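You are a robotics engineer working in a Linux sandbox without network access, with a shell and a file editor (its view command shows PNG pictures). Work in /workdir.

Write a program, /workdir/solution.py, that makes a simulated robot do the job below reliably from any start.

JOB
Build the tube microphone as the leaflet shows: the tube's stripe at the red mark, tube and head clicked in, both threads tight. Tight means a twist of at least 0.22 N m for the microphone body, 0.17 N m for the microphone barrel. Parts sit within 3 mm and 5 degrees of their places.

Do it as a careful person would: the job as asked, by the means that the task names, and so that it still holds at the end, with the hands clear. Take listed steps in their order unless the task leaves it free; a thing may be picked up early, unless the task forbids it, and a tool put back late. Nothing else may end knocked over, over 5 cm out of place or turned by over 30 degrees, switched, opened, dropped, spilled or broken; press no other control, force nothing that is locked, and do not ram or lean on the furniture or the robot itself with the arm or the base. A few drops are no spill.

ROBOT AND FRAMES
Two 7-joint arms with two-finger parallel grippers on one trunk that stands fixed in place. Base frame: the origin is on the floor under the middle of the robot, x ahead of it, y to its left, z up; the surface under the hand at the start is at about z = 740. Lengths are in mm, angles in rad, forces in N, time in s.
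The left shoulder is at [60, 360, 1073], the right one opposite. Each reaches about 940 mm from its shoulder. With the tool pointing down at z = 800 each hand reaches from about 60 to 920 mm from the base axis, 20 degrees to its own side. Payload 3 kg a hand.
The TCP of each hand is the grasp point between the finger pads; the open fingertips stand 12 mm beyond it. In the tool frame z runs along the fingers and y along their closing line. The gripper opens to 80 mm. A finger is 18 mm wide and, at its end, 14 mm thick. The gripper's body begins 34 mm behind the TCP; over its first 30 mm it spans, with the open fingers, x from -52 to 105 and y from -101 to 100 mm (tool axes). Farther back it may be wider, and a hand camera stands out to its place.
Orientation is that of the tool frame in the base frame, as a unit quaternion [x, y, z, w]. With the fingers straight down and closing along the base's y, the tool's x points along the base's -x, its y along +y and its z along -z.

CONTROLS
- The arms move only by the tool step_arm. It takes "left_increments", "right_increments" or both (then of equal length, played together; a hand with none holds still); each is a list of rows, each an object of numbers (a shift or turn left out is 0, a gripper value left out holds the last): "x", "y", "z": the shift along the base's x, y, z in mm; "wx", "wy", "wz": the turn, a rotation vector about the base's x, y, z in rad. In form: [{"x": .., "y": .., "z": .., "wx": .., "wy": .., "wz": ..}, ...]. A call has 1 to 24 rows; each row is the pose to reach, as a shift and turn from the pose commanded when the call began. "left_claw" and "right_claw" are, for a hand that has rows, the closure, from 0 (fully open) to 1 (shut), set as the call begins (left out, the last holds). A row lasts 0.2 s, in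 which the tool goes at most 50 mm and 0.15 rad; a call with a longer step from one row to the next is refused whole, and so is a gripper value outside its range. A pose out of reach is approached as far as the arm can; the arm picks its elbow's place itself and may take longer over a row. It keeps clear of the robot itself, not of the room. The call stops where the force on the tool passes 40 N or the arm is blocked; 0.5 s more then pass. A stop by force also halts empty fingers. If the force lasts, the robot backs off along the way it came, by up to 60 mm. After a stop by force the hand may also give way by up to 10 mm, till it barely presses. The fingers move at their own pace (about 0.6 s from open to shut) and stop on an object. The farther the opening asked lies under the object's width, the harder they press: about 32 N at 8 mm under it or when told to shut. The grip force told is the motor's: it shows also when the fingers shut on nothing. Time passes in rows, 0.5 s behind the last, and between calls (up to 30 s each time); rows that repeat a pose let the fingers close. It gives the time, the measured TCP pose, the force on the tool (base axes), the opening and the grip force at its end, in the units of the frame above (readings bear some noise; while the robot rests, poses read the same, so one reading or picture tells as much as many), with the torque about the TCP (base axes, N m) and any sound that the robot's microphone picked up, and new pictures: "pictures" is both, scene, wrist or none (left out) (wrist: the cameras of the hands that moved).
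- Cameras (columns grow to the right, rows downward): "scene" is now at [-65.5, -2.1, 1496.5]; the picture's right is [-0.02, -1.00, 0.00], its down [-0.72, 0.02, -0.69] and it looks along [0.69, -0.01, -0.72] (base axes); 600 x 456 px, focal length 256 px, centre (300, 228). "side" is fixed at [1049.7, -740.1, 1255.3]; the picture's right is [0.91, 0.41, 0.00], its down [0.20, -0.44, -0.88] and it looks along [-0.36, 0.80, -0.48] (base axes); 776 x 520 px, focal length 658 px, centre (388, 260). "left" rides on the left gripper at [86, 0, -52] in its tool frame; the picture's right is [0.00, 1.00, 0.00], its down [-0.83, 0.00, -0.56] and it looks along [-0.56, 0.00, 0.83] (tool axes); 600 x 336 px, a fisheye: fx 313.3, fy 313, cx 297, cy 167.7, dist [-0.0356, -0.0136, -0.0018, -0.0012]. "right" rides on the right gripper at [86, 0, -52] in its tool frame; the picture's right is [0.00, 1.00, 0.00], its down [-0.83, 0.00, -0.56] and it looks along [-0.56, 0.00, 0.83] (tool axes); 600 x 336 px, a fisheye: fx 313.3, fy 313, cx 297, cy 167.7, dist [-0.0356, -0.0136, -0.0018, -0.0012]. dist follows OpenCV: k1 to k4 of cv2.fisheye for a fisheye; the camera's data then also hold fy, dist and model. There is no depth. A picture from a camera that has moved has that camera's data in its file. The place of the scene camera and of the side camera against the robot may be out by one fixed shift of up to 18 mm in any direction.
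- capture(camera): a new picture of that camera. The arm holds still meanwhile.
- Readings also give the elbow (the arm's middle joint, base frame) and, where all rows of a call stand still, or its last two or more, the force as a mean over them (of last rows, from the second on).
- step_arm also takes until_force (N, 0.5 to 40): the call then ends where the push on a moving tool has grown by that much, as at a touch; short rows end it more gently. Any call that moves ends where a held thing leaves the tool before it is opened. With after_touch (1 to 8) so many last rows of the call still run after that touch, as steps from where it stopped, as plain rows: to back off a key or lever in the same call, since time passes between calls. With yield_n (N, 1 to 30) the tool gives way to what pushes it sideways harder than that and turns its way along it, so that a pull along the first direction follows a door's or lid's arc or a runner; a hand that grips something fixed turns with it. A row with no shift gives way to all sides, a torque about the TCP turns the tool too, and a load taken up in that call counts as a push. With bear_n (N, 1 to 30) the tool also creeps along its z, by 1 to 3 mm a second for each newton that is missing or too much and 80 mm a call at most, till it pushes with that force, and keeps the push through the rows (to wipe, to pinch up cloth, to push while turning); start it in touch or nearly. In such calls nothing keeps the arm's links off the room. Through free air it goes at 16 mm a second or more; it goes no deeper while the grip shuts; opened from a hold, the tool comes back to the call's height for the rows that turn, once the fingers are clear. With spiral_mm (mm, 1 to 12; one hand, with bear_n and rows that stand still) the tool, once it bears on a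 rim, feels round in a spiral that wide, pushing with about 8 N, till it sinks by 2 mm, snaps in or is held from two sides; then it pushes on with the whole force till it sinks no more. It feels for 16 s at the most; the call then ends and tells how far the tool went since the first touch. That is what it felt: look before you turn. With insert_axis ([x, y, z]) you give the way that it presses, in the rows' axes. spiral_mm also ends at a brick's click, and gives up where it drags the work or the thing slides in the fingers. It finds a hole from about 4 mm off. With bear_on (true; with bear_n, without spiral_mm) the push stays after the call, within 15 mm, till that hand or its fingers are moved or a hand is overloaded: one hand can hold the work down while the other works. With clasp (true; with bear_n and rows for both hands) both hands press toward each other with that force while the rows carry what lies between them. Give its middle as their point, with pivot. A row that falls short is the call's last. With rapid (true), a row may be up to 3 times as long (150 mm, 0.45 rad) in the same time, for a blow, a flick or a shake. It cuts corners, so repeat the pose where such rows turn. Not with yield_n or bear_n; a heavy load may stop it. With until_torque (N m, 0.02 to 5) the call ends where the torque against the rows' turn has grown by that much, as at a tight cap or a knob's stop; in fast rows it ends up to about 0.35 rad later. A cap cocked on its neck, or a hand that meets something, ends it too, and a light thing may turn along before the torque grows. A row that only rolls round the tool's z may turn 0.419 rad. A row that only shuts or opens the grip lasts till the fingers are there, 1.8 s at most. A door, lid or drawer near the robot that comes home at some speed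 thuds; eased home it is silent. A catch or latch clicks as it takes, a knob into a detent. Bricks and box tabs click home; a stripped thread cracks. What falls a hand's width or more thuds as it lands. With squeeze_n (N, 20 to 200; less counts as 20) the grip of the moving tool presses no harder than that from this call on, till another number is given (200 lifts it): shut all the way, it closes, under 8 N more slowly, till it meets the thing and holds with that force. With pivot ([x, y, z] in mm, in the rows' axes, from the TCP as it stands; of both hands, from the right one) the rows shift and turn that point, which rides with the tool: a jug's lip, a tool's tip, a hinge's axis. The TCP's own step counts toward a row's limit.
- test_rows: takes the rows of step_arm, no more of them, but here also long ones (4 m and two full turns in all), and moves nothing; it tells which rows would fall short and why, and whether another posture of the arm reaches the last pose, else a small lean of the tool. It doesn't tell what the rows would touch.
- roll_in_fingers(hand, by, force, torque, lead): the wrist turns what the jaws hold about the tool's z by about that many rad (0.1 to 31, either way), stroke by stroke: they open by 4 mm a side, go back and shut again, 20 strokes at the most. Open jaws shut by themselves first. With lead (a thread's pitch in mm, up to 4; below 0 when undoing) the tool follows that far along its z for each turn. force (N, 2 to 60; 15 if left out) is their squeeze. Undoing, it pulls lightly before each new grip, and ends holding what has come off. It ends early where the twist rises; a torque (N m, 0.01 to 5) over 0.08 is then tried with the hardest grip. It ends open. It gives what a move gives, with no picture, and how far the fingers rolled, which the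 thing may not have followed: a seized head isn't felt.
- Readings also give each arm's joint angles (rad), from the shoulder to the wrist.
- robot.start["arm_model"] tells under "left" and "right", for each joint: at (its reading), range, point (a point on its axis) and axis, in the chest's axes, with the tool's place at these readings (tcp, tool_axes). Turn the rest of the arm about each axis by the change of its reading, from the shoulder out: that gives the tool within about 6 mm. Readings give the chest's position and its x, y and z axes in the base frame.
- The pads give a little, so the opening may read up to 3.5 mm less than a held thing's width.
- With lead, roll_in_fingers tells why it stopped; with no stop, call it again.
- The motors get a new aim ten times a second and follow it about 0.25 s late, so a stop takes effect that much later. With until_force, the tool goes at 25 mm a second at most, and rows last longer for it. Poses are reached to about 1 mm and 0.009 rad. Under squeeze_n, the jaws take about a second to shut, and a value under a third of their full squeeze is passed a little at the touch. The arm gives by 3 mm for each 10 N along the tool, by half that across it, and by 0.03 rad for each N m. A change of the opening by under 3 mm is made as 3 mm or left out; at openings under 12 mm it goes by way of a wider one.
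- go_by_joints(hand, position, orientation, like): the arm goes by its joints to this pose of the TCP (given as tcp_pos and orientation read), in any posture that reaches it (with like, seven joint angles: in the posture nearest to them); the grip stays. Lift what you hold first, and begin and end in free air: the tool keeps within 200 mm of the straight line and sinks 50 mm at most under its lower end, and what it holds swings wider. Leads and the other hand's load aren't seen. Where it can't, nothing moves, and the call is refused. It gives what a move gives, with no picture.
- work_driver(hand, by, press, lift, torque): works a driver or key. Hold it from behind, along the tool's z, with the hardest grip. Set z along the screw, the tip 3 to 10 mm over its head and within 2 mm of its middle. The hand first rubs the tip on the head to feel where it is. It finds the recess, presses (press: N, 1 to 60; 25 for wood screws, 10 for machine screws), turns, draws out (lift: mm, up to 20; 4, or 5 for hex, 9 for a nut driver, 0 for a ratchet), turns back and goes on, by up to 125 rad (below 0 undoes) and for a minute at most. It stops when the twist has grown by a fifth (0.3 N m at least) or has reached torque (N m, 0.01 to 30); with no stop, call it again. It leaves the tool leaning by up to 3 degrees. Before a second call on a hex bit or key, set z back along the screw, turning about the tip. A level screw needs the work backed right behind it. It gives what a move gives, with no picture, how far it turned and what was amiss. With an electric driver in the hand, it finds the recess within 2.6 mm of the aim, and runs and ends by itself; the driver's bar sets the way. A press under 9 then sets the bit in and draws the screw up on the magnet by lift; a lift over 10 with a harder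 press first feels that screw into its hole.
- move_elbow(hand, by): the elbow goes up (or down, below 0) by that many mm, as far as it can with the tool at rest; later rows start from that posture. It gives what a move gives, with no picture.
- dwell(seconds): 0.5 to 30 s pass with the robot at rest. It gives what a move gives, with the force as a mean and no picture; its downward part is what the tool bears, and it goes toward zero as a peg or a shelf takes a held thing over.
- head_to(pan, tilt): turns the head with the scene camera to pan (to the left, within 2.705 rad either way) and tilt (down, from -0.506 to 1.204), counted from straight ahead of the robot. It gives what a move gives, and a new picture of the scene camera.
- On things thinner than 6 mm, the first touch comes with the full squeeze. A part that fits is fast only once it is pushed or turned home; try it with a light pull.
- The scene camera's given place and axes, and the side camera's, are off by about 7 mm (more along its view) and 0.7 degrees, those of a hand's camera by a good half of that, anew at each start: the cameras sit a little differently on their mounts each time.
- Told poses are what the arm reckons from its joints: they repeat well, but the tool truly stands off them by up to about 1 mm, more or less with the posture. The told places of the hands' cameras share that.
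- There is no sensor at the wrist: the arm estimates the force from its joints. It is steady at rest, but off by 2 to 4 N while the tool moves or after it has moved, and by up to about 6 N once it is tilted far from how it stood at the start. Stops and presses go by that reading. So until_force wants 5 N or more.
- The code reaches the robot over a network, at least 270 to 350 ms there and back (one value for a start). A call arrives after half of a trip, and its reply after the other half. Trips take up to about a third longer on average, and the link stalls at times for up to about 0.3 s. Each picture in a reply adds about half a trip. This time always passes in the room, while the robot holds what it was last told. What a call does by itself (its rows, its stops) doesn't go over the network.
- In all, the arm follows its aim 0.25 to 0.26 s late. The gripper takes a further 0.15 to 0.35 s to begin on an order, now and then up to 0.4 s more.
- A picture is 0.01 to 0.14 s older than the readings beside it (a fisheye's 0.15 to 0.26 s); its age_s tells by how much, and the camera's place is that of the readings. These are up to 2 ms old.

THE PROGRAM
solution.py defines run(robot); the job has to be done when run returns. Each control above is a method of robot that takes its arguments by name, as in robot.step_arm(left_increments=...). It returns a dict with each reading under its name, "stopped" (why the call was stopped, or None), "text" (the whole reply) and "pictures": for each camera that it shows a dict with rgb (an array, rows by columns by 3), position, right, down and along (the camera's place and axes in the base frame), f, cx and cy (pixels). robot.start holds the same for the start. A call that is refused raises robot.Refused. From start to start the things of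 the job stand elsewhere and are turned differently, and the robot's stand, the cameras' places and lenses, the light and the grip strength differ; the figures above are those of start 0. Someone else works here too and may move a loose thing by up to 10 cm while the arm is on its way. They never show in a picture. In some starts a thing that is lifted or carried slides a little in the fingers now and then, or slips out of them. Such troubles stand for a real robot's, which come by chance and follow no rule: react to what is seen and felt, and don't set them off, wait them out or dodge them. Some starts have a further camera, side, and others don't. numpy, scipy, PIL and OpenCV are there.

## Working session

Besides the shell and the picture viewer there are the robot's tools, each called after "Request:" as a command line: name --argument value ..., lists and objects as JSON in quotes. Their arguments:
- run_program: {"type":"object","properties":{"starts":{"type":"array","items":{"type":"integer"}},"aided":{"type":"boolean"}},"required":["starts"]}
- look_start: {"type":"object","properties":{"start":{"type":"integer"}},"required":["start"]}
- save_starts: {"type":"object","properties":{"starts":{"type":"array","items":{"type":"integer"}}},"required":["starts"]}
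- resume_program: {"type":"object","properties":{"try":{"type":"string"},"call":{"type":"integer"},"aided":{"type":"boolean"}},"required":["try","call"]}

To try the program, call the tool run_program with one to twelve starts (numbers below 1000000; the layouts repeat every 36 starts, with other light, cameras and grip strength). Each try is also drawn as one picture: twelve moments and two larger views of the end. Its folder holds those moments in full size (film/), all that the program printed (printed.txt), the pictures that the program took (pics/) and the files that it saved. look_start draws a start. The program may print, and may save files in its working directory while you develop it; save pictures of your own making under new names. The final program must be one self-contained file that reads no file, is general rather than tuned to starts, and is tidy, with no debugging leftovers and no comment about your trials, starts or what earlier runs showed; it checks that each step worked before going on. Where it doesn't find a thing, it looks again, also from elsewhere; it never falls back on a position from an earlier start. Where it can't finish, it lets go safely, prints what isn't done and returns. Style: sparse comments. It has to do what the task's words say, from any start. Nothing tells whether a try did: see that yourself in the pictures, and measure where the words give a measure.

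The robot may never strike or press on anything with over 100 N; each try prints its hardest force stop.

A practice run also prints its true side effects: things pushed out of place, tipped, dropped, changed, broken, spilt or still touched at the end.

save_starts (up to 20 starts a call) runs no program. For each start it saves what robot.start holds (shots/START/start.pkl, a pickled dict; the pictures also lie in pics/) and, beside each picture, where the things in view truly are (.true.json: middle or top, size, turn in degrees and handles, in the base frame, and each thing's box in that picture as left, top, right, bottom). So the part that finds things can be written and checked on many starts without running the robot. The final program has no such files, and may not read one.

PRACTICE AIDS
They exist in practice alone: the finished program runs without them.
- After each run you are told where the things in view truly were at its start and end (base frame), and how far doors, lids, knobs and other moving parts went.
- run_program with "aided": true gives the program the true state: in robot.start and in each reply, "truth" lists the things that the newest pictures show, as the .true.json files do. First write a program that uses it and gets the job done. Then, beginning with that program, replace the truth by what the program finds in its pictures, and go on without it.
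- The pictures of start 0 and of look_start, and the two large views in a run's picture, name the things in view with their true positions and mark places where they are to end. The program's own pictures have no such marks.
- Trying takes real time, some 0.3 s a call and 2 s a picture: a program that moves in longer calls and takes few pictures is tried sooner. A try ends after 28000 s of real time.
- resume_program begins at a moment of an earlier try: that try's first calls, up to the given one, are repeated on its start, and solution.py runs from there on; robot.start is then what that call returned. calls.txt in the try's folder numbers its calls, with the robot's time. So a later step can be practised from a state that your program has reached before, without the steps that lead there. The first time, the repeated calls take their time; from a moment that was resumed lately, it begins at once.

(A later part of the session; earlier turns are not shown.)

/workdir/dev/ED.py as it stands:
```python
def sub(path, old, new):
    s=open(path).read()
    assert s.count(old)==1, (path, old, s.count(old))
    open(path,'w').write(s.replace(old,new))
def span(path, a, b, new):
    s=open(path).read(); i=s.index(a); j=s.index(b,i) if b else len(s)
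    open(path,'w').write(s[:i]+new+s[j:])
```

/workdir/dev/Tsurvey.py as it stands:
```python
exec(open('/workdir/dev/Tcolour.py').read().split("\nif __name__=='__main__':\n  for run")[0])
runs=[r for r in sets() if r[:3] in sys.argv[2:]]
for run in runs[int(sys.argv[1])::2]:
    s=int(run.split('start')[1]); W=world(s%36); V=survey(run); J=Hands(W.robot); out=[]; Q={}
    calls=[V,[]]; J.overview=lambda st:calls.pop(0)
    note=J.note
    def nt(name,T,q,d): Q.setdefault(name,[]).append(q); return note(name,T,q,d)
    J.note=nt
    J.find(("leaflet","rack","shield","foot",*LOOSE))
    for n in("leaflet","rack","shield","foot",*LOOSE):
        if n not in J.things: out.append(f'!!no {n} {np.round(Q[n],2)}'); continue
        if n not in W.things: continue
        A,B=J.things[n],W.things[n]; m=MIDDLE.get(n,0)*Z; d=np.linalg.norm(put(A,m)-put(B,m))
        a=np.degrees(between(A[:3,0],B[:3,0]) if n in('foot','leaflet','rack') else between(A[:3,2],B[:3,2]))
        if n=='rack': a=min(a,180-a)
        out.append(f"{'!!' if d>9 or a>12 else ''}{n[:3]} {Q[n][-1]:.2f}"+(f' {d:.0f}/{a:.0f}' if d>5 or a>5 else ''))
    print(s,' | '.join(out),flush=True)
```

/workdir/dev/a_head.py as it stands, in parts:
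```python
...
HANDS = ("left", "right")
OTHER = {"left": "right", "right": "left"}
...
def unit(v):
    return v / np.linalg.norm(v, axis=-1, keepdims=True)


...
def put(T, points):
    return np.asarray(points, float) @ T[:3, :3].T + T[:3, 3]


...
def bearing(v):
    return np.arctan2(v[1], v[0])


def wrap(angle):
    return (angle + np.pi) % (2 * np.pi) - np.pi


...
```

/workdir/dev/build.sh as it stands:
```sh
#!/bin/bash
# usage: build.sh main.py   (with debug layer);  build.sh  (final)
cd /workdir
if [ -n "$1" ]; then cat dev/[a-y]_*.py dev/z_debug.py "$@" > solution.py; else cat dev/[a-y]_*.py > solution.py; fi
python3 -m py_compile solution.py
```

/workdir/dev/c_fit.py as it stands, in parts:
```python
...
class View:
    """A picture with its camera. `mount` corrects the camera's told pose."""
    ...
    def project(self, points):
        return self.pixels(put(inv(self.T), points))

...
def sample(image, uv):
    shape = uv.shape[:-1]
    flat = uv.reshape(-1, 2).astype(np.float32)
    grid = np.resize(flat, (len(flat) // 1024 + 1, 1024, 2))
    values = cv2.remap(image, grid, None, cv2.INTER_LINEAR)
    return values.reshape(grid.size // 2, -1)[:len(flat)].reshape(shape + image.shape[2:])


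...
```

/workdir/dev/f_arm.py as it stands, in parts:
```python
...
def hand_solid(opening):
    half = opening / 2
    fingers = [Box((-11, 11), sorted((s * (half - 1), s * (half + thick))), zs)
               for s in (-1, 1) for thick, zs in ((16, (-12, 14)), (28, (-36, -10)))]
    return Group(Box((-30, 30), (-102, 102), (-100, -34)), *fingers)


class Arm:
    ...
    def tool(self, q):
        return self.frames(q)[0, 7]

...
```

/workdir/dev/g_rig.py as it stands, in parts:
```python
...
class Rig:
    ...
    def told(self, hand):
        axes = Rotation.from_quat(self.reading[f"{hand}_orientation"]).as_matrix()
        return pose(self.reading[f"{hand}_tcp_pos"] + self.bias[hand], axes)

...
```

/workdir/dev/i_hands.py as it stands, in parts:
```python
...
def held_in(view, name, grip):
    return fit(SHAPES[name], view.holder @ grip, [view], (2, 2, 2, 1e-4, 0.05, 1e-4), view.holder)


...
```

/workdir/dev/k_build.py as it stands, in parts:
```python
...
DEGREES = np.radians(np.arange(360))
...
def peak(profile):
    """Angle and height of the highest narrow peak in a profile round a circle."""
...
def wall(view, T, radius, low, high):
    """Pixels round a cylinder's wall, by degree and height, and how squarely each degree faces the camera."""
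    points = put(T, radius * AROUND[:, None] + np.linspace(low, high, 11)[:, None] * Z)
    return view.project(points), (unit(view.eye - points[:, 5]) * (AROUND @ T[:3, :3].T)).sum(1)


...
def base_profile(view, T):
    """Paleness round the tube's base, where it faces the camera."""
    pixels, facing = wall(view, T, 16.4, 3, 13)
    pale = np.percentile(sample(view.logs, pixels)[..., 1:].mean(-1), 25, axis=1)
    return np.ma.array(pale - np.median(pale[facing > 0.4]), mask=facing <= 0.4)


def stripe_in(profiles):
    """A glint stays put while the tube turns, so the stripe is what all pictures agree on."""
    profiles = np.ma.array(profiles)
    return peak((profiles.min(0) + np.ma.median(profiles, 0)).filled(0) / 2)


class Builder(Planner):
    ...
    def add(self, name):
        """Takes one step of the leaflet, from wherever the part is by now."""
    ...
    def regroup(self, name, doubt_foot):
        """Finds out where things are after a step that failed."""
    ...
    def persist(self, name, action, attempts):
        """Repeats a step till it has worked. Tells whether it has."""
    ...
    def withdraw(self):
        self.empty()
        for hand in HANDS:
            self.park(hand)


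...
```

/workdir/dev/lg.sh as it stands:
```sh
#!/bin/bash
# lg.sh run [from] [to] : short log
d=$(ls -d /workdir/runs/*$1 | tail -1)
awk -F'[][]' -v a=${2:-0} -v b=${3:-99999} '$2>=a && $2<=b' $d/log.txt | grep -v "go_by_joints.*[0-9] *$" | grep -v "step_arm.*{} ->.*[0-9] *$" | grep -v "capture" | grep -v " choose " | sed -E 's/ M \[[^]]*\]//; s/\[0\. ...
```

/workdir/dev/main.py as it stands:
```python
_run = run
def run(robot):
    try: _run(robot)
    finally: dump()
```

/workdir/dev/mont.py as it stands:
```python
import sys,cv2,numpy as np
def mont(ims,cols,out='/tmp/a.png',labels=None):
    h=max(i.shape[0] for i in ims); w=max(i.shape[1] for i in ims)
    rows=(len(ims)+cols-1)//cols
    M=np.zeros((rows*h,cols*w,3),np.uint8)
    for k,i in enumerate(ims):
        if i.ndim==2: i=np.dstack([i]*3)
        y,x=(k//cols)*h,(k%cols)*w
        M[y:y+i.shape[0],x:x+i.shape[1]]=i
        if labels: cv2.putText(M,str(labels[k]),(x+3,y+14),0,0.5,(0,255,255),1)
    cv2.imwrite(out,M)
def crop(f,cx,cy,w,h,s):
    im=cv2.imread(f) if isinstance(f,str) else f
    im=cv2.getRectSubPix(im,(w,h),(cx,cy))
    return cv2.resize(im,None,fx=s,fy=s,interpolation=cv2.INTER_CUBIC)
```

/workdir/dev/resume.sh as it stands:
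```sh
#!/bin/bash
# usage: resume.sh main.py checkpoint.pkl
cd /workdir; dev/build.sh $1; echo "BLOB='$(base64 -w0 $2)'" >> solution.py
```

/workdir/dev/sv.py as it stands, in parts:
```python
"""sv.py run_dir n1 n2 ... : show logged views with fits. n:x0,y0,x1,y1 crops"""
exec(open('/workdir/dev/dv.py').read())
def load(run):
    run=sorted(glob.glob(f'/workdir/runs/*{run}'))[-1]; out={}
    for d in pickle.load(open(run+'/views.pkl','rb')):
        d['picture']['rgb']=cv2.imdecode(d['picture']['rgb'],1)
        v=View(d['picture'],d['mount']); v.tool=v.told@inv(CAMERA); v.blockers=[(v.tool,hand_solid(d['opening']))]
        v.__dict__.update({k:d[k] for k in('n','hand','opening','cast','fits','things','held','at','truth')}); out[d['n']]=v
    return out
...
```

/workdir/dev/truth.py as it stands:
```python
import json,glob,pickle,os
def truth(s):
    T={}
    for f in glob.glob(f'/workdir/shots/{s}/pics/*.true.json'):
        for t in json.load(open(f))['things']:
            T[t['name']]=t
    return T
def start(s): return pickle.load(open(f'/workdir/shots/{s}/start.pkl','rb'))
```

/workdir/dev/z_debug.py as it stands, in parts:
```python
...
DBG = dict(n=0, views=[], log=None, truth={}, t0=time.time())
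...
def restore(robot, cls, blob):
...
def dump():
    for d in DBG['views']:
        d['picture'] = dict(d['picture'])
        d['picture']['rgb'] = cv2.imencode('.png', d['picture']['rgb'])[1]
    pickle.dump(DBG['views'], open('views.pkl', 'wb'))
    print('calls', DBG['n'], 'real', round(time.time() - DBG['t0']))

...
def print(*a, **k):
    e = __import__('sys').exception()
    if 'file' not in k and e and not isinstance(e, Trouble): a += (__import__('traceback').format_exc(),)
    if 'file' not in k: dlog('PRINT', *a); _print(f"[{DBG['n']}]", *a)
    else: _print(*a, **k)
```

```bash
cd /workdir/dev; W=220 ./lg.sh 043_start280 100 190 | grep -v "held_in"
```

```text
[108] t316 step_arm right {'right_claw': 0.15} -> [668.5 -80.5 795.1] F [1. 0.5 0.7] w 68.1 0.1 
[108] tighten right True [-0.19, -0.21, -0.19, -0.21, -0.14, 0.26, 0.12, -0.1, -0.08, -0.06, 0.11, 0.39, -0.13, 0.27, -0.15, 0.19, -0.09, 0.09, -0.05, -0.16, 0.13, 0.06, 0.41, 0.45]
[110] fit group <lambda> 0.74 at [641.77 -67.08 739.64] moved [ 0.03 0.83 -0.36] [ 0. 0. -0.39]
[110] sight_work [641.77 -67.08 739.64] hd 153 tilt 0 TRUE foot [642.0, -68.0, 762.0] yaw 153.0 tilt 0 z [740.0, 785.0]
[110] fit body <genexpr> 0.69 at [668.65 -81.58 772.69] moved [-0.11 -0.96 0.05] [ 0.08 -0.23 0. ]
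[110] fit body <genexpr> 0.67 at [668.62 -81.73 772.91] moved [-0.14 -1.1 -3.72] [ 0.07 -0.2 0. ]
[110] fit body <genexpr> 0.20 at [668.68 -81.01 780.24] moved [-0.09 -0.39 -0.4 ] [ 0. 0.01 -0. ]
[110] stands_at body 0.1 TRUE body [669.0, -81.0, 797.0] yaw 101.0 tilt 0 z [773.0, 821.0]
[110] DONE body True TRUE body [669.0, -81.0, 797.0] yaw 101.0 tilt 0 z [773.0, 821.0]
[110] CHECKPOINT tube
[111] t322 step_arm right {'right_claw': 0.39} -> [668.3 -80.3 854.8] F [ 1.1 -0.7 -0.8] w 49.2 0.0 
[113] spot tube True [602.73 78.76 757.89] hd 140 tilt 96
[116] best tube q 0.42 [601.95 78.44 758.37] hd 141 tilt 96
[116] spot tube True [601.75 78.53 758.07] hd 141 tilt 96
[120] t338 step_arm right [ 2.05 -1.68 -24.86 0. 0. 0. ] {'until_force': 12} -> [595.2 84. 757.4] F [ 1.2 0.5 -0.8] w 49.2 0.2 
[121] t339 step_arm right {'right_claw': 0.74} -> [595.2 84.1 757.5] F [ 1.2 0.5 -0.7] w 31.8 30.0 
[127] t350 step_arm left {'left_claw': 0.46} -> [ 399.4 519.5 1130.1] F [ 0.9 -0.3 0.6] w 42.6 0.1 
[128] fit tube check_load 0.68 at [644.16 74.44 832.28] moved [ 1.54 -0.13 -0.7 ] [-0. 0. -0.]
[128] check_load right tube at [0.7 0.13 9.54] z [-1. 0. 0.] TRUE tube [636.0, 89.0, 847.0] yaw 17.0 tilt 45 z [807.0, 886.0]
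[139] t368 step_arm left [ 8.02 -14.88 -18.42 0. 0. 0. ] {'until_force': 12} -> [632.2 97.5 858.8] F [ 1.5 -1.9 -0.4] w 42.6 0.2 
[140] t370 step_arm left {'left_claw': 0.81} -> [632.4 97. 858.8] F [ 1.9 -2.2 0. ] w 25.8 29.7 
[141] t372 step_arm right {'right_claw': 0.0} -> [640.2 81.7 838.4] F [ 0. -1.8 1.8] w 79.5 0.0 
[142] hand_over right 
[143] fit tube check_load 0.64 at [642.48 76.75 831.47] moved [ 1.52 -0.02 -2.55] [ 0. 0. -0.]
[143] check_load left tube at [-1.52 -0.02 35.45] z [-0. 0. -1.] TRUE tube [636.0, 89.0, 846.0] yaw 18.0 tilt 45 z [807.0, 886.0]
[162] stripe 162.8 0.9 [(338, 1.09), (305, 1.1), (267, 1.07), (226, 0.78), (191, 0.81), (162, 1.32), (113, 1.31), (72, 1.3), (30, 1.11)]
[169] fit tube check_load 0.57 at [667.48 -82.67 864.66] moved [ 0.49 -0.05 -0.02] [ 0. 0. -0.]
[169] check_load left tube at [ 1.9 0.67 35.41] z [ 0.03 0. -1. ] TRUE tube [667.0, -82.0, 885.0] yaw 104.0 tilt 1 z [849.0, 921.0]
[169] fit group <lambda> 0.69 at [641.22 -67.91 739.68] moved [ 0.12 0.99 -0.32] [0. 0. 0.35]
[169] sight_work [641.22 -67.91 739.68] hd 154 tilt 0 TRUE foot [642.0, -68.0, 762.0] yaw 153.0 tilt 0 z [740.0, 785.0]
[171] fit tube check_load 0.64 at [668.37 -82.45 846.76] moved [-0.01 -0.03 0.61] [ 0. -0. -0.]
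[171] check_load left tube at [ 1.9 0.7 36.03] z [ 0.03 0. -1. ] TRUE tube [668.0, -82.0, 868.0] yaw 104.0 tilt 1 z [831.0, 904.0]
[171] fit group <lambda> 0.71 at [641.82 -67.76 739.72] moved [-0.47 -0.4 -0.28] [0. 0. 0.11]
[171] sight_work [641.82 -67.76 739.72] hd 154 tilt 0 TRUE foot [642.0, -68.0, 762.0] yaw 153.0 tilt 0 z [740.0, 785.0]
[173] fit tube check_load 0.65 at [668.73 -82.68 839.33] moved [-0.1 -0.01 0.23] [ 0. -0. 0.]
[173] check_load left tube at [ 1.81 0.68 36.26] z [ 0.03 0. -1. ] TRUE tube [668.0, -82.0, 861.0] yaw 105.0 tilt 1 z [825.0, 897.0]
[173] fit group <lambda> 0.66 at [641.52 -67.94 739.63] moved [ 0.18 0.29 -0.37] [ 0. 0. -0.05]
[173] sight_work [641.52 -67.94 739.63] hd 154 tilt 0 TRUE foot [642.0, -68.0, 762.0] yaw 153.0 tilt 0 z [740.0, 785.0]
[175] t421 step_arm left [ 0. 0. -21. 0. 0. 0.] {'until_force': 7} -> [670.6 -80.3 859. ] F [ 0.9 -0.5 1.4] w 25.8 29.4 stopped in row 7 (left hand): felt; 
[175] height left tube 2.0
[175] height left tube 2.0
[176] t425 step_arm left [ 0. 0. -12.7 0. 0. 0. ] {'until_force': 24} -> [671.2 -79.9 857.6] F [-3.1 3.9 19.5] w 25.5 29.8 heard: snap
[177] t428 step_arm left {'left_claw': 0.48} -> [671.2 -79.9 857.6] F [ 0.4 -0.4 0.9] w 41.7 0.0 
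[179] fit group <lambda> 0.69 at [641.77 -68.38 739.78] moved [-0.42 0.28 -0.22] [ 0. 0. -0.02]
[179] sight_work [641.77 -68.38 739.78] hd 154 tilt 0 TRUE foot [642.0, -68.0, 762.0] yaw 153.0 tilt 0 z [740.0, 785.0]
[179] fit tube <genexpr> 0.72 at [669.17 -82.18 821.05] moved [0.61 0.7 0.03] [ 0.11 -0.03 -0. ]
[179] fit tube <genexpr> 0.56 at [668.25 -82.66 823.75] moved [-0.31 0.22 -1.27] [ 0.17 0.11 -0. ]
[179] stands_at tube 0.0 TRUE tube [669.0, -81.0, 843.0] yaw 105.0 tilt 0 z [807.0, 879.0]
[179] DONE tube True TRUE tube [669.0, -81.0, 843.0] yaw 105.0 tilt 0 z [807.0, 879.0]
[179] CHECKPOINT ring
[182] t438 step_arm right {'right_claw': 0.31} -> [ 400.1 -519.7 1129.7] F [0.1 0.2 0.2] w 54.6 0.1 
[186] best ring q 0.47 [534.79 88.4 740. ] hd 0 tilt 0
[186] spot ring True [534.82 88.35 740. ] hd 0 tilt 0
[189] best ring q 0.40 [534.34 88.53 740. ] hd -0 tilt 0
[189] spot ring True [534.39 88.49 740. ] hd 0 tilt 0
```

```bash
cd /workdir/dev; ls ../runs | grep -E "^04[013]_" | OMP_NUM_THREADS=1 xargs -P2 -n6 python3 Tyaw.py | sort > /tmp/yaw.txt; while read r rest; do d=$(grep -E "DONE (body|tube)" ../runs/$r/log.txt | sed -E 's/.*yaw (\S+) tilt.*/\1/' | tr '\n' ' ' | awk '{print $2-$1}'); echo $r $rest " => $d"; done < /tmp/yaw.txt; cat Tyaw2.py
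```

```text
040_start216 120 peak 1.1 (0.84) fit 0.6 at set_on 1.1 | foot err 0.2 -> 0.7 | az -137  => 1
040_start217 137 peak 2.8 (0.88) fit 2.5 at set_on 2.4 | foot err 0.4 -> 0.3 | az -122  => 3
040_start219 162 peak 0.5 (0.68) fit 0.2 at set_on 0.8 | foot err 0.2 -> 0.7 | az -142  => 3
040_start220 133 peak 0.5 (0.76) fit 0.4 at set_on 0.5 | foot err -0.2 -> -0.0 | az -114  => 1
040_start225 194 peak 0.5 (0.89) fit 0.1 at set_on 0.2 | foot err -0.0 -> 0.0 | az -115  => 1
040_start231 284 peak 1.5 (0.97) fit 0.9 at set_on 1.1 | foot err -0.0 -> 0.1 | az -96  => 1
040_start232 144 peak 0.2 (0.96) fit 0.2 at set_on 2.9 | foot err -0.2 -> -2.5 | az 16  => 71
040_start236 151 peak -0.6 (0.98) fit -0.3 at set_on -0.3 | foot err 0.7 -> 0.7 | az 26  => -1
040_start240 129 peak -0.3 (0.63) fit -0.4 at set_on -0.2 | foot err -0.2 -> -0.0 | az -174  => 1
040_start242 137 peak 0.6 (0.81) fit 0.4 at set_on 0.2 | foot err -0.0 -> -0.2 | az -149  => 1
040_start246 256 peak -1.0 (0.83) fit -0.8 at set_on -0.7 | foot err -0.6 -> -0.4 | az 127  => 0
041_start254 132 peak 1.5 (0.90) fit 1.2 at set_on 1.2 | foot err -0.1 -> -0.1 | az -55  => 2
041_start257 97 peak 0.1 (0.83) fit 0.2 at set_on 0.5 | foot err 0.4 -> 0.7 | az -176  => 1
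041_start258 95 peak 1.2 (0.91) fit 0.8 at set_on 0.5 | foot err 0.3 -> -0.0 | az -129  => 1
041_start259 97 peak -0.5 (0.98) fit -0.4 at set_on -0.2 | foot err 0.6 -> 0.8 | az 167  => 0
041_start260 96 peak -2.3 (0.90) fit -2.0 at set_on -2.1 | foot err 0.4 -> 0.4 | az 62  => -1
041_start262 107 peak 1.1 (0.79) fit 0.7 at set_on 0.3 | foot err 12.8 -> -0.2 | az -125  => 0
041_start263 94 peak -1.5 (0.99) fit -1.3 at set_on -1.4 | foot err -0.3 -> -0.4 | az 47  => 0
041_start265 89 peak 0.6 (0.92) fit 0.4 at set_on 0.5 | foot err 0.2 -> 0.3 | az -154  => 1
041_start266 99 peak 0.7 (0.86) fit 0.6 at set_on 0.5 | foot err -0.1 -> -0.1 | az -47  => 2
041_start270 107 peak 2.7 (0.79) fit 2.5 at set_on 2.3 | foot err -0.0 -> -0.3 | az -82  => 3
041_start275 93 peak -0.5 (1.02) fit -0.3 at set_on -0.3 | foot err -0.2 -> -0.2 | az 23  => 0
043_start232 148 peak -0.4 (0.99) fit 0.1 at set_on 30.6 | foot err 0.4 -> 30.9 | az 16  => -1
043_start240 202 peak 1.6 (0.99) fit -0.1 at set_on -0.0 | foot err 0.2 -> 0.3 | az -45  => 0
043_start248 176 peak 1.0 (0.81) fit -0.8 at set_on -0.8 | foot err -0.2 -> -0.3 | az -89  => 1
043_start268 149 peak 0.3 (1.01) fit 0.5 at set_on 0.5 | foot err 0.0 -> 0.0 | az 5  => 1
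043_start276 171 peak -0.5 (0.92) fit 0.6 at set_on 0.6 | foot err -0.1 -> 0.0 | az 151  => 1
043_start277 103 peak 0.3 (0.86) fit -0.6 at set_on -0.5 | foot err -0.0 -> 0.1 | az -156  => 0
043_start279 129 peak 0.5 (0.55) fit 0.2 at set_on 0.2 | foot err 0.0 -> -0.1 | az -175  => 1
043_start280 110 peak 1.5 (0.79) fit -0.2 at set_on 0.2 | foot err 0.4 -> 0.8 | az -120  => 4
043_start283 99 peak 1.5 (0.93) fit 0.1 at set_on 0.1 | foot err -0.3 -> -0.3 | az -44  => 1
043_start284 152 peak -2.0 (0.89) fit -0.4 at set_on -0.1 | foot err -0.4 -> -0.2 | az 64  => 0
043_start286 122 peak -0.9 (0.92) fit 0.4 at set_on 1.0 | foot err 0.3 -> 0.9 | az 40  => 3
exec(open('/workdir/dev/sv.py').read().split("if __name__")[0])
for run in sys.argv[1:]:
    V=load(run); mk=None
    for n,v in V.items():
        if any(f[4]=='find_mark' for f in v.fits): mk=v
    if mk is None: continue
    D=lambda T,t,o=90: np.degrees(wrap(bearing(T[:,0])-np.radians(t['yaw']-o)))
    fm=[f for f in mk.fits if f[4]=='find_mark']; T=fm[0][1]; tb=mk.truth['microphone body']; out=[]
    others=[(P,SHAPES[k]) for k,P in mk.things.items() if k!='body']
    for h in (48,48.5,49,49.5):
        points = put(T, AROUND[:, None] * np.linspace(13, 18, 6)[:, None] + h * Z)
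        redness = (sample(mk.logs, mk.project(points)) @ (1, -1, 0)).mean(1)
        angle, strength = peak(redness - np.median(redness))
        sh=Group(*SHAPES['body'].solids[:-1],Drawing([rectangle((11.4, 20), (-1.4, 1.4), h)], [*PIN_HOLES, (0, 0, 0, 5)]))
        out+=[D(T@spin(Z,angle),tb),D(fit(sh,T@spin(Z,angle),[mk],(1,1,.5,1e-4,1e-4,.03),others=others)[0],tb)]
    print(run[-3:],*np.round(out,2),flush=True)
```

```bash
cd /workdir/dev; cat > Tstripe.py <<'EOF'
exec(open('/workdir/dev/sv.py').read().split("if __name__")[0])
import re
def data(run):
    """last inspection of the tube: views, poses, true stripe angle in the grip frame used then"""
    V=load(run); ins=[]; cur=[]; last=None
    for n,v in V.items():
        h=OTHER[v.hand]
        if h in v.held and v.held[h][0]=='tube' and v.held[h][1][2,2]<-0.7 and v.fits: cur.append(v)
        else:
            if len(cur)>=9: ins=cur[-9:]; last=None
            cur=[]
        if v.hand in v.held and v.held[v.hand][0]=='tube' and any(f[0]=='group' for f in v.fits) and 'microphone tube' in v.truth: last=(last or [])+[v]
    if not ins or not last: return None
    h=OTHER[ins[0].hand]; grip=ins[0].held[h][1]
    for v in ins: v.holder=v.at[h]; v.blockers.append((v.holder,hand_solid(26)))
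    poses=[held_in(v,'tube',grip)[0] for v in ins]
    tr=[np.radians(v.truth['microphone tube']['yaw']-90)-bearing((v.tool@grip)[:,0]) for v in last[-3:]]
    return ins,poses,bearing(np.mean([(np.cos(a),np.sin(a)) for a in tr],0))
if __name__=='__main__':
    out={}
    for run in sys.argv[2:]:
        d=data(run)
        if d:
            ins,poses,tr=d
            for v in ins: v.__dict__.pop('edges',None); v.fits=[]; v.truth=None; v.blockers=[]
            out[run]=[(dict(v.picture),v.mount,v.holder,T) for v,T in zip(ins,poses)],tr
            a,s=stripe_in([base_profile(v,T) for v,T in zip(ins,poses)])
            print(run,'%.1f %.2f'%(np.degrees(wrap(tr-a)),s),flush=True)
    pickle.dump(out,open(f'/tmp/stripe{sys.argv[1]}.pkl','wb'))
EOF
L=($(ls ../runs | grep -E "^0(38|4[013])_")); (OMP_NUM_THREADS=1 python3 Tstripe.py 0 ${L[@]:0:24} > /tmp/s0.txt & OMP_NUM_THREADS=1 python3 Tstripe.py 1 ${L[@]:24} > /tmp/s1.txt; wait); cat /tmp/s0.txt /tmp/s1.txt | paste - - - -
```

```text
038_start192 0.6 0.66	038_start199 -0.1 0.72	038_start201 2.5 0.84	038_start202 1.1 0.70
038_start204 -0.4 0.92	038_start206 0.6 0.58	038_start209 0.9 0.68	038_start215 0.6 0.79
040_start216 0.6 1.09	040_start217 0.5 0.91	040_start219 1.7 0.77	040_start220 0.6 0.91
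040_start225 1.0 1.05	040_start231 -0.0 0.65	040_start232 0.5 0.87	040_start236 -0.1 0.82
040_start240 1.2 1.05	040_start242 0.7 0.70	040_start246 0.7 0.92	041_start254 0.7 0.77
041_start257 0.0 0.76	041_start258 0.1 0.75	041_start259 0.3 0.96	041_start260 1.1 0.79
041_start262 0.5 0.94	041_start263 1.4 0.71	041_start265 0.5 0.69	041_start266 1.5 0.83
041_start270 1.0 0.71	041_start275 0.3 1.08	043_start232 0.2 0.88	043_start240 0.0 0.72
043_start248 1.9 0.75	043_start268 0.4 0.92	043_start276 0.4 1.06	043_start277 0.2 0.88
043_start279 0.7 0.46	043_start280 3.3 0.90	043_start283 0.8 0.87	043_start284 0.2 0.81
043_start286 1.6 0.82			
```

```bash
cd /workdir/dev; cat > Tstripe2.py <<'EOF'
exec(open('/workdir/dev/dv.py').read())
D={**pickle.load(open('/tmp/stripe0.pkl','rb')),**pickle.load(open('/tmp/stripe1.pkl','rb'))}
def views(run):
    out=[]
    for p,m,h,T in D[run][0]:
        v=View(p,m); v.holder=h; out.append((v,T))
    return out,D[run][1]
if __name__=='__main__':
    ims=[];lab=[]
    for run in sys.argv[1:]:
        vs,tr=views(run); rows=[]
        for v,T in vs:
            a=tr+np.radians(np.arange(-90,90,0.25)); pts=put(T,np.c_[16.4*np.cos(a),16.4*np.sin(a),0*a][None]+np.linspace(18,-2,50)[:,None,None]*Z)
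            im=sample(v.picture['rgb'].astype('float32'),v.project(pts)); f=(unit(v.eye-pts[25])*(np.c_[np.cos(a),np.sin(a),0*a]@T[:3,:3].T)).sum(1)
            im[:,f<0.2]=0; im=(255*(im/255)**0.7).astype('uint8')[...,::-1].copy(); im[:8,360]=(0,255,255); im[-8:,360]=(0,255,255)
            if f[360]>0.1: rows.append(im)
        rows+= [0*rows[0]]*(6-len(rows))
        ims.append(np.vstack(rows[:6])); lab.append(run)
    mont(ims,2,labels=lab)
EOF
python3 Tstripe2.py 043_start280 038_start201 043_start248 040_start219 043_start286 043_start240
```

```text
(no output)
```

View /tmp/a.png

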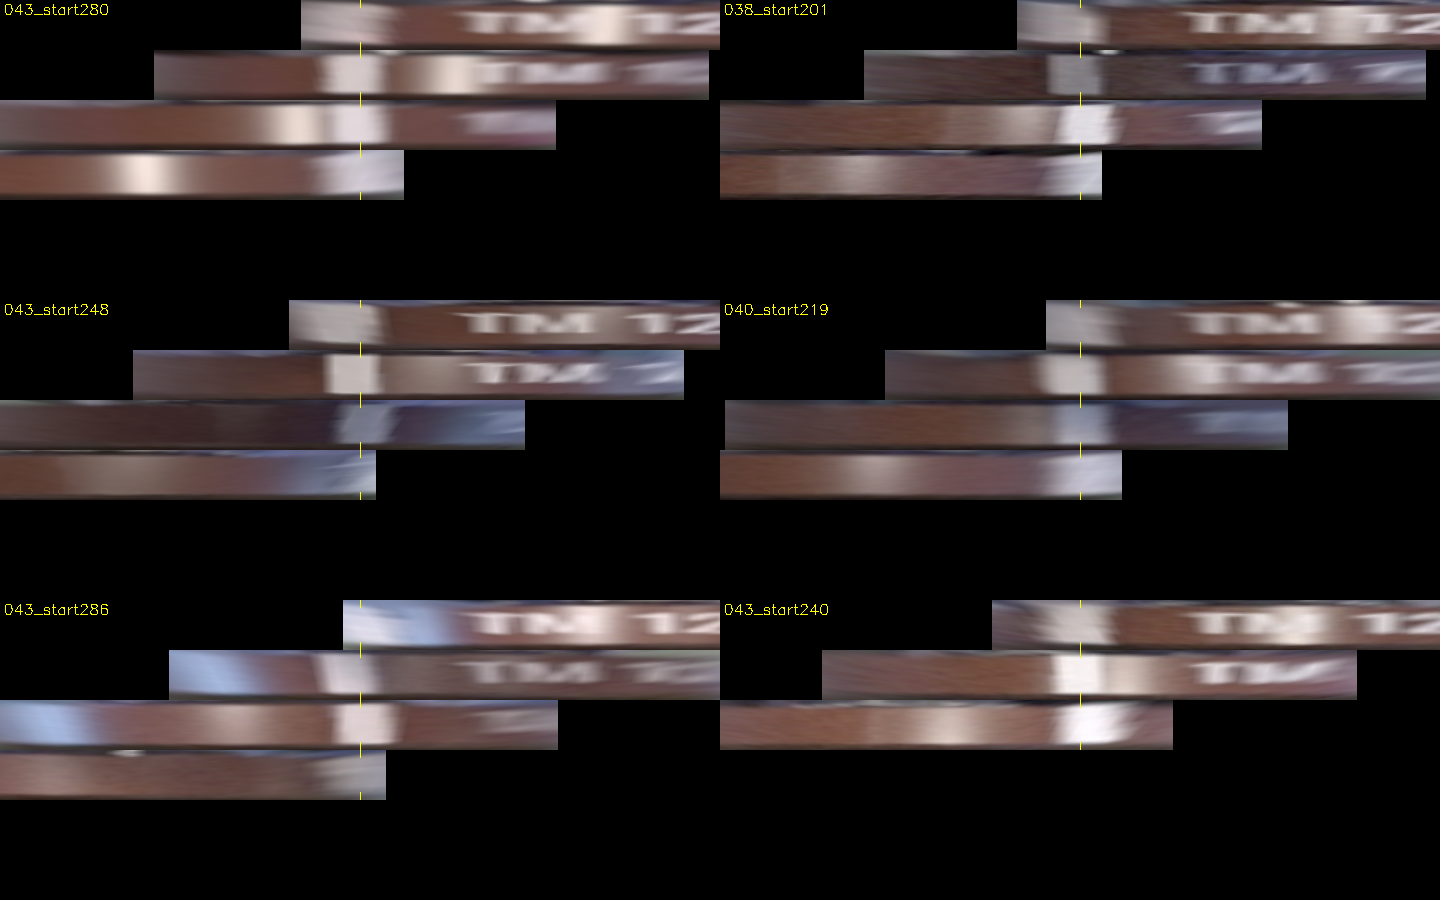

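```bash
cd /workdir/dev; cat > Tstripe3.py <<'EOF'
exec(open('/workdir/dev/Tstripe2.py').read().split("if __name__")[0])
from scipy.ndimage import gaussian_filter1d as G
P={}
for run in D:
    vs,tr=views(run); pr=[]
    for v,T in vs:
        px,f=wall(v,T,16.4,3,13); L=sample(v.logs,px)
        pr.append((L,f))
    P[run]=pr,tr
def prof(L,f,q=25):
    pale=np.percentile(L[...,1:].mean(-1),q,axis=1); return np.ma.array(pale-np.median(pale[f>.4]),mask=f<=.4)
def sub(s,k): return k+np.clip((s[k-1]-s[(k+1)%360])/(2*(s[k-1]+s[(k+1)%360]-2*s[k])),-.5,.5)
def est(pr,mode,half=7,pw=2,sig=1,fm=.4):
    ps=[prof(*p) for p in pr]; a,_=stripe_in(ps)
    if mode=='old': return a
    if mode=='min': return peak(np.ma.array(ps).min(0).filled(0))[0]
    if mode=='wmean':
        w=np.array([np.maximum(f-fm,0)**pw for _,f in pr]); return peak((np.array([p.data for p in ps])*w).sum(0)/(w.sum(0)+1e-9)*(abs(wrap(DEGREES-a))<.3))[0]
    s=0
    for p,(L,f) in zip(ps,pr):
        d=p.data if mode=='log' else np.exp(p.data)
        g=G(d,sig,order=1,mode='wrap')
        s=s+(np.roll(g,half)-np.roll(g,-half))*np.maximum(f-fm,0)**pw
    s=np.where(abs(wrap(DEGREES-a))<.15,s,s.min()); return np.radians(sub(s,s.argmax()))
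def ev(*a,**k):
    e=np.array([np.degrees(wrap(tr-est(pr,*a,**k))) for pr,tr in P.values()]); print(a,k,'mean %.2f sd %.2f min %.1f max %.1f'%(e.mean(),e.std(),e.min(),e.max()))
ev('old'); ev('min'); ev('wmean'); ev('wmean',pw=4)
for m in('log','lin'):
  for half in(6,7):
    for pw in(1,3):
      for sig in(1,2): ev(m,half=half,pw=pw,sig=sig)
EOF
python3 Tstripe3.py
```

```text
('old',) {} mean 0.74 sd 0.72 min -0.4 max 3.3
('min',) {} mean 1.23 sd 0.78 min -0.4 max 3.4
('wmean',) {} mean 0.41 sd 0.97 min -3.0 max 2.6
('wmean',) {'pw': 4} mean 0.66 sd 2.40 min -3.5 max 13.0
('log',) {'half': 6, 'pw': 1, 'sig': 1} mean 0.35 sd 0.57 min -0.7 max 1.4
('log',) {'half': 6, 'pw': 1, 'sig': 2} mean 0.31 sd 0.55 min -0.6 max 1.4
('log',) {'half': 6, 'pw': 3, 'sig': 1} mean 0.41 sd 0.58 min -0.8 max 1.6
('log',) {'half': 6, 'pw': 3, 'sig': 2} mean 0.40 sd 0.55 min -0.7 max 1.5
('log',) {'half': 7, 'pw': 1, 'sig': 1} mean 0.30 sd 0.63 min -0.9 max 1.8
('log',) {'half': 7, 'pw': 1, 'sig': 2} mean 0.27 sd 0.63 min -1.0 max 1.7
('log',) {'half': 7, 'pw': 3, 'sig': 1} mean 0.41 sd 0.59 min -0.6 max 1.7
('log',) {'half': 7, 'pw': 3, 'sig': 2} mean 0.41 sd 0.59 min -0.8 max 1.7
('lin',) {'half': 6, 'pw': 1, 'sig': 1} mean 0.34 sd 0.43 min -0.3 max 1.2
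('lin',) {'half': 6, 'pw': 1, 'sig': 2} mean 0.31 sd 0.44 min -0.4 max 1.3
('lin',) {'half': 6, 'pw': 3, 'sig': 1} mean 0.47 sd 0.41 min -0.3 max 1.2
('lin',) {'half': 6, 'pw': 3, 'sig': 2} mean 0.46 sd 0.41 min -0.3 max 1.2
('lin',) {'half': 7, 'pw': 1, 'sig': 1} mean 0.29 sd 0.70 min -1.2 max 1.7
('lin',) {'half': 7, 'pw': 1, 'sig': 2} mean 0.28 sd 0.66 min -1.3 max 1.5
('lin',) {'half': 7, 'pw': 3, 'sig': 1} mean 0.44 sd 0.76 min -1.2 max 2.0
('lin',) {'half': 7, 'pw': 3, 'sig': 2} mean 0.45 sd 0.73 min -1.4 max 1.9
```

```bash
cd /workdir/dev; python3 - <<'EOF'
from ED import *
sub('k_build.py','''    """A glint stays put while the tube turns, so the stripe is what all pictures agree on."""
    profiles = np.ma.array(profiles)
    return peak((profiles.min(0) + np.ma.median(profiles, 0)).filled(0) / 2)
''','''    """A glint stays put while the tube turns, so the stripe is what all pictures agree on. Its two edges place it."""
    profiles = np.ma.array(profiles)
    angle, strength = peak((profiles.min(0) + np.ma.median(profiles, 0)).filled(0) / 2)
    pale = np.ma.exp(profiles)
    rise = (np.roll(pale, -1, 1) - np.roll(pale, 1, 1)).filled(0).sum(0)
    return peak((np.roll(rise, 6) - np.roll(rise, -6)) * (abs(wrap(DEGREES - angle)) < 0.15))[0], strength
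''')
EOF
sed -i '/^ev(.old.); ev/,$d' Tstripe3.py; echo "ev('old')" >> Tstripe3.py; python3 Tstripe3.py; (OMP_NUM_THREADS=1 python3 Tsurvey.py 0 020 022 038 > /tmp/sv0.txt & OMP_NUM_THREADS=1 python3 Tsurvey.py 1 020 022 038 > /tmp/sv1.txt; wait); cat /tmp/sv0.txt /tmp/sv1.txt | sort -n
```

```text
('old',) {} mean 0.21 sd 0.50 min -1.1 max 1.3
Still running in the background as job /tmp/bash_jobs.1000/0a6790f9088b (pid 14245).
```

```bash
cat /tmp/bash_jobs.1000/0a6790f9088b/rc 2>/dev/null; cat /tmp/sv0.txt /tmp/sv1.txt | sort -n; ps aux | grep Tsurvey | head
```

```text
0
108 lea 0.31 | rac 0.48 | shi 0.64 | foo 0.57 | rin 0.44 | bar 0.56 | bod 0.48 | !!tub 0.40 14/66 | !!hea 0.41 12/58 | was 0.65
109 lea 0.37 | rac 0.58 | shi 0.68 | foo 0.62 | rin 0.54 | bar 0.60 | bod 0.51 | tub 0.46 3/10 | hea 0.53 | was 0.73
110 lea 0.38 | rac 0.49 | shi 0.48 | foo 0.55 | rin 0.53 | bar 0.60 | bod 0.46 | tub 0.50 2/5 | hea 0.51 | was 0.65
111 lea 0.34 | rac 0.55 | shi 0.60 | foo 0.60 | rin 0.51 | bar 0.59 | bod 0.47 | !!tub 0.45 11/58 | hea 0.47 | was 0.64
112 lea 0.36 | rac 0.54 | shi 0.60 | foo 0.58 | rin 0.47 | bar 0.57 | bod 0.49 | tub 0.44 2/9 | hea 0.51 | was 0.61
113 rac 0.60 | shi 0.62 | foo 0.62 | rin 0.55 | bar 0.56 | bod 0.51 | tub 0.43 | hea 0.48 | was 0.57
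144 lea 0.31 | rac 0.56 | shi 0.72 | foo 0.67 | rin 0.61 | bar 0.62 | bod 0.49 | !!tub 0.47 14/65 | !!hea 0.47 12/59 | was 0.73
145 lea 0.39 | rac 0.58 | shi 0.56 | foo 0.59 | rin 0.52 | bar 0.58 | bod 0.46 | tub 0.47 3/8 | hea 0.48 | was 0.66
147 lea 0.38 | rac 0.60 | shi 0.67 | foo 0.65 | rin 0.57 | bar 0.60 | bod 0.53 | !!tub 0.52 13/59 | hea 0.48 | was 0.77
148 lea 0.37 | rac 0.55 | shi 0.63 | foo 0.57 | rin 0.49 | bar 0.58 | bod 0.51 | tub 0.44 3/8 | hea 0.51 | was 0.66
150 lea 0.34 | rac 0.53 | shi 0.56 | foo 0.54 | rin 0.47 | bar 0.58 | bod 0.38 | !!tub 0.38 19/91 | hea 0.45 | was 0.49
151 lea 0.35 | rac 0.47 | shi 0.55 | foo 0.60 | rin 0.48 | bar 0.56 | bod 0.52 | !!tub 0.49 14/62 | hea 0.51 2/6 | was 0.65
152 lea 0.31 | rac 0.51 | shi 0.59 | foo 0.58 | rin 0.53 | bar 0.55 | bod 0.47 | !!tub 0.47 6/16 | hea 0.51 | was 0.60
153 lea 0.33 | rac 0.63 | shi 0.72 | foo 0.63 | rin 0.62 | bar 0.62 | bod 0.51 | !!tub 0.49 5/19 | hea 0.55 | was 0.73
192 lea 0.33 | rac 0.41 | shi 0.45 | foo 0.65 | rin 0.40 | bar 0.57 | bod 0.53 | !!tub 0.47 25/126 | hea 0.38 | was 0.61
195 lea 0.38 | rac 0.42 | shi 0.45 | foo 0.58 | rin 0.48 | bar 0.60 | bod 0.48 | !!tub 0.45 9/36 | hea 0.37 3/8 | was 0.67
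196 lea 0.37 | rac 0.56 | shi 0.58 | foo 0.61 | rin 0.52 | bar 0.61 | bod 0.56 | !!tub 0.46 11/127 | hea 0.45 | was 0.69
199 lea 0.40 | rac 0.60 | shi 0.73 | foo 0.61 | rin 0.54 | bar 0.62 | bod 0.52 | tub 0.47 | hea 0.58 | was 0.71
200 lea 0.33 | rac 0.46 | shi 0.55 | foo 0.48 | rin 0.47 | bar 0.58 | bod 0.44 | !!tub 0.46 17/78 | hea 0.47 | was 0.62
201 lea 0.38 | rac 0.49 | shi 0.62 | foo 0.56 | rin 0.51 | bar 0.46 | bod 0.42 | !!tub 0.38 9/23 | hea 0.51 | was 0.63
202 lea 0.36 | rac 0.58 | shi 0.66 | foo 0.56 | rin 0.51 | bar 0.59 | bod 0.50 | !!tub 0.52 18/81 | hea 0.47 2/11 | was 0.70
204 lea 0.48 | rac 0.48 | shi 0.50 | foo 0.58 | rin 0.57 | bar 0.54 | bod 0.41 | !!tub 0.41 11/42 | hea 0.52 | was 0.54
206 lea 0.38 | rac 0.45 | shi 0.50 | foo 0.51 | rin 0.35 | bar 0.53 | bod 0.40 | !!tub 0.39 5/15 | hea 0.42 2/6 | was 0.48
209 lea 0.33 | rac 0.59 | shi 0.65 | foo 0.54 | rin 0.60 | bar 0.57 | bod 0.48 | !!tub 0.55 14/62 | hea 0.48 | was 0.63
212 lea 0.41 | rac 0.45 | shi 0.48 | foo 0.60 | rin 0.49 | bar 0.58 | bod 0.48 | !!tub 0.41 19/95 | hea 0.48 | was 0.66
215 lea 0.42 | rac 0.56 | shi 0.62 | foo 0.63 | rin 0.54 | bar 0.60 | bod 0.49 | tub 0.43 2/8 | hea 0.49 | was 0.68
agent    14388  0.0  0.0   4320  2652 ?        S    12:43   0:00 grep Tsurvey
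```

```bash
cd /workdir/dev; ls ../runs/*043_start285; W=200 ./lg.sh 043_start285 50 75 | grep -v " fit "; cat > main_r.py <<'EOF'
def run(robot):
    job = restore(robot, Builder, BLOB); DBG['n'] = 69
    try:
        job.things.pop('body', None)
        job.at = {h: job.told(h) for h in HANDS}
        job.regroup('body', False)
        job.persist('body', lambda: job.add('body'), 4); job.withdraw()
    finally: dump()
EOF
cd ..; dev/resume.sh dev/main_r.py $(ls runs/*043_start285/cp_*_body.pkl); ls -d runs/*043_start285; sed -n 66,72p runs/*043_start285/calls.txt | cut -c1-150
```

```text
calls.txt
cp_29_foot.pkl
cp_29_washer.pkl
cp_56_body.pkl
film
film.png
log.txt
pics
printed.txt
solution.py
views.pkl
[51] t115 step_arm left [ 0. 0. -32. 0. 0. 0.] {'until_force': 7} -> [617.6 33.8 797.8] F [ 1.7 -1.3 0. ] w 41.4 38.1 stopped in row 4 (left hand): felt; 
[51] height left washer 26.5
[52] t121 step_arm left {'bear_n': 10, 'spiral_mm': 3, 'insert_axis': [0, 0, -1]} -> [620.1 33.8 771.7] F [ 0.2 0.3 -0.6] w 41.4 38.5 the left tool went since the first touch: [2.5, 0.1, -26.1] stoppe
[52] height left washer 0.4
[53] t123 step_arm left [ 0. 0. -8. 0. 0. 0.] {'until_force': 10} -> [620.1 33.6 771.7] F [ 0.4 0.2 -1.5] w 41.4 37.9 stopped in row 4 (left hand): felt; 
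[54] t125 step_arm left {'left_claw': 0.28} -> [620.2 33.7 771.7] F [ 0.4 0.3 -1.2] w 57.3 0.0 
[56] sight_work [588.03 37.34 739.73] hd 173 tilt 0 TRUE foot [590.0, 37.0, 762.0] yaw 172.0 tilt 0 z [740.0, 785.0]
[56] stands_at washer 2.2 TRUE washer [620.0, 33.0, 766.0] yaw -69.0 tilt 0 z [759.0, 773.0]
[56] DONE washer True TRUE washer [620.0, 33.0, 766.0] yaw -69.0 tilt 0 z [759.0, 773.0]
[56] CHECKPOINT body
[57] t130 step_arm left {'left_claw': 0.15} -> [620. 34.3 831.7] F [-0.6 -0.4 -2.1] w 68.4 0.2 
[59] spot body True [804.14 122.2 740. ] hd -1 tilt 0
[62] spot body True [804.16 122.6 740. ] hd -1 tilt 0
[66] t142 step_arm left [ -0. 0. -25. 0. 0. 0.] {'until_force': 12} -> [805.4 122.8 759.2] F [ 0.8 1. -0.3] w 68.4 0.0 
[67] t144 step_arm left {'left_claw': 0.5} -> [805.2 122.6 760. ] F [-0.6 2.4 0. ] w 51.6 38.6 
[69] t147 go_by_joints left {} -> [805.9 124.5 837.5] F [ 0.5 0.2 -0.5] w 40.2 0.1 stopped (left hand): the held thing left the tool; 
[69] PRINT Trouble with the body: the body has slipped out of the fingers.
runs/043_start285
66 141.8 s step_arm
67 143.8 s step_arm
68 145.4 s step_arm
69 147.4 s go_by_joints
70 148.9 s step_arm
71 152.4 s go_by_joints
72 155.7 s go_by_joints
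```

Request:
resume_program --try "043_start285" --call 69 --aided true

```text
start 285: the program ran to its end; ended at 1027 s after 427 calls; force stops 0; side effects: none; picture: runs/044_start285/film.png
truly, at the start (base frame, mm): microphone foot middle [590.0, 37.0, 762.0], turned 172.0 degrees; shock washer middle [754.0, 9.0, 747.0], turned -47.0 degrees; tube damper ring middle [703.0, 198.0, 746.0], turned -163.0 degrees; pop shield middle [590.0, 482.0, 852.0], turned 90.0 degrees; microphone body middle [805.0, 122.0, 764.0], turned 43.0 degrees; microphone tube middle [642.0, 166.0, 756.0], turned -33.0 degrees; microphone barrel middle [612.0, -173.0, 766.0], turned 9.0 degrees; capsule head middle [652.0, 421.0, 765.0], turned -135.0 degrees; leaflet middle [374.0, 167.0, 873.0], turned 93.0 degrees
truly, at the end (base frame, mm): microphone foot middle [589.0, 36.0, 762.0], turned 171.0 degrees; shock washer middle [619.0, 31.0, 766.0], turned -71.0 degrees; tube damper ring middle [703.0, 198.0, 746.0], turned -163.0 degrees; pop shield middle [590.0, 482.0, 852.0], turned 90.0 degrees; microphone body middle [619.0, 31.0, 797.0], turned 13.0 degrees; microphone tube middle [642.0, 166.0, 756.0], turned -33.0 degrees; microphone barrel middle [612.0, -173.0, 766.0], turned 9.0 degrees; capsule head middle [652.0, 421.0, 765.0], turned -135.0 degrees; drum head middle [440.0, -505.0, 809.0], turned -90.0 degrees; drum shell middle [495.0, -790.0, 790.0], turned -90.0 degrees
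[194] Trouble with the body: the body has slipped out of the fingers.
[344] Trouble with the body: no hand can take the body.
[496] calls 496 real 872
```

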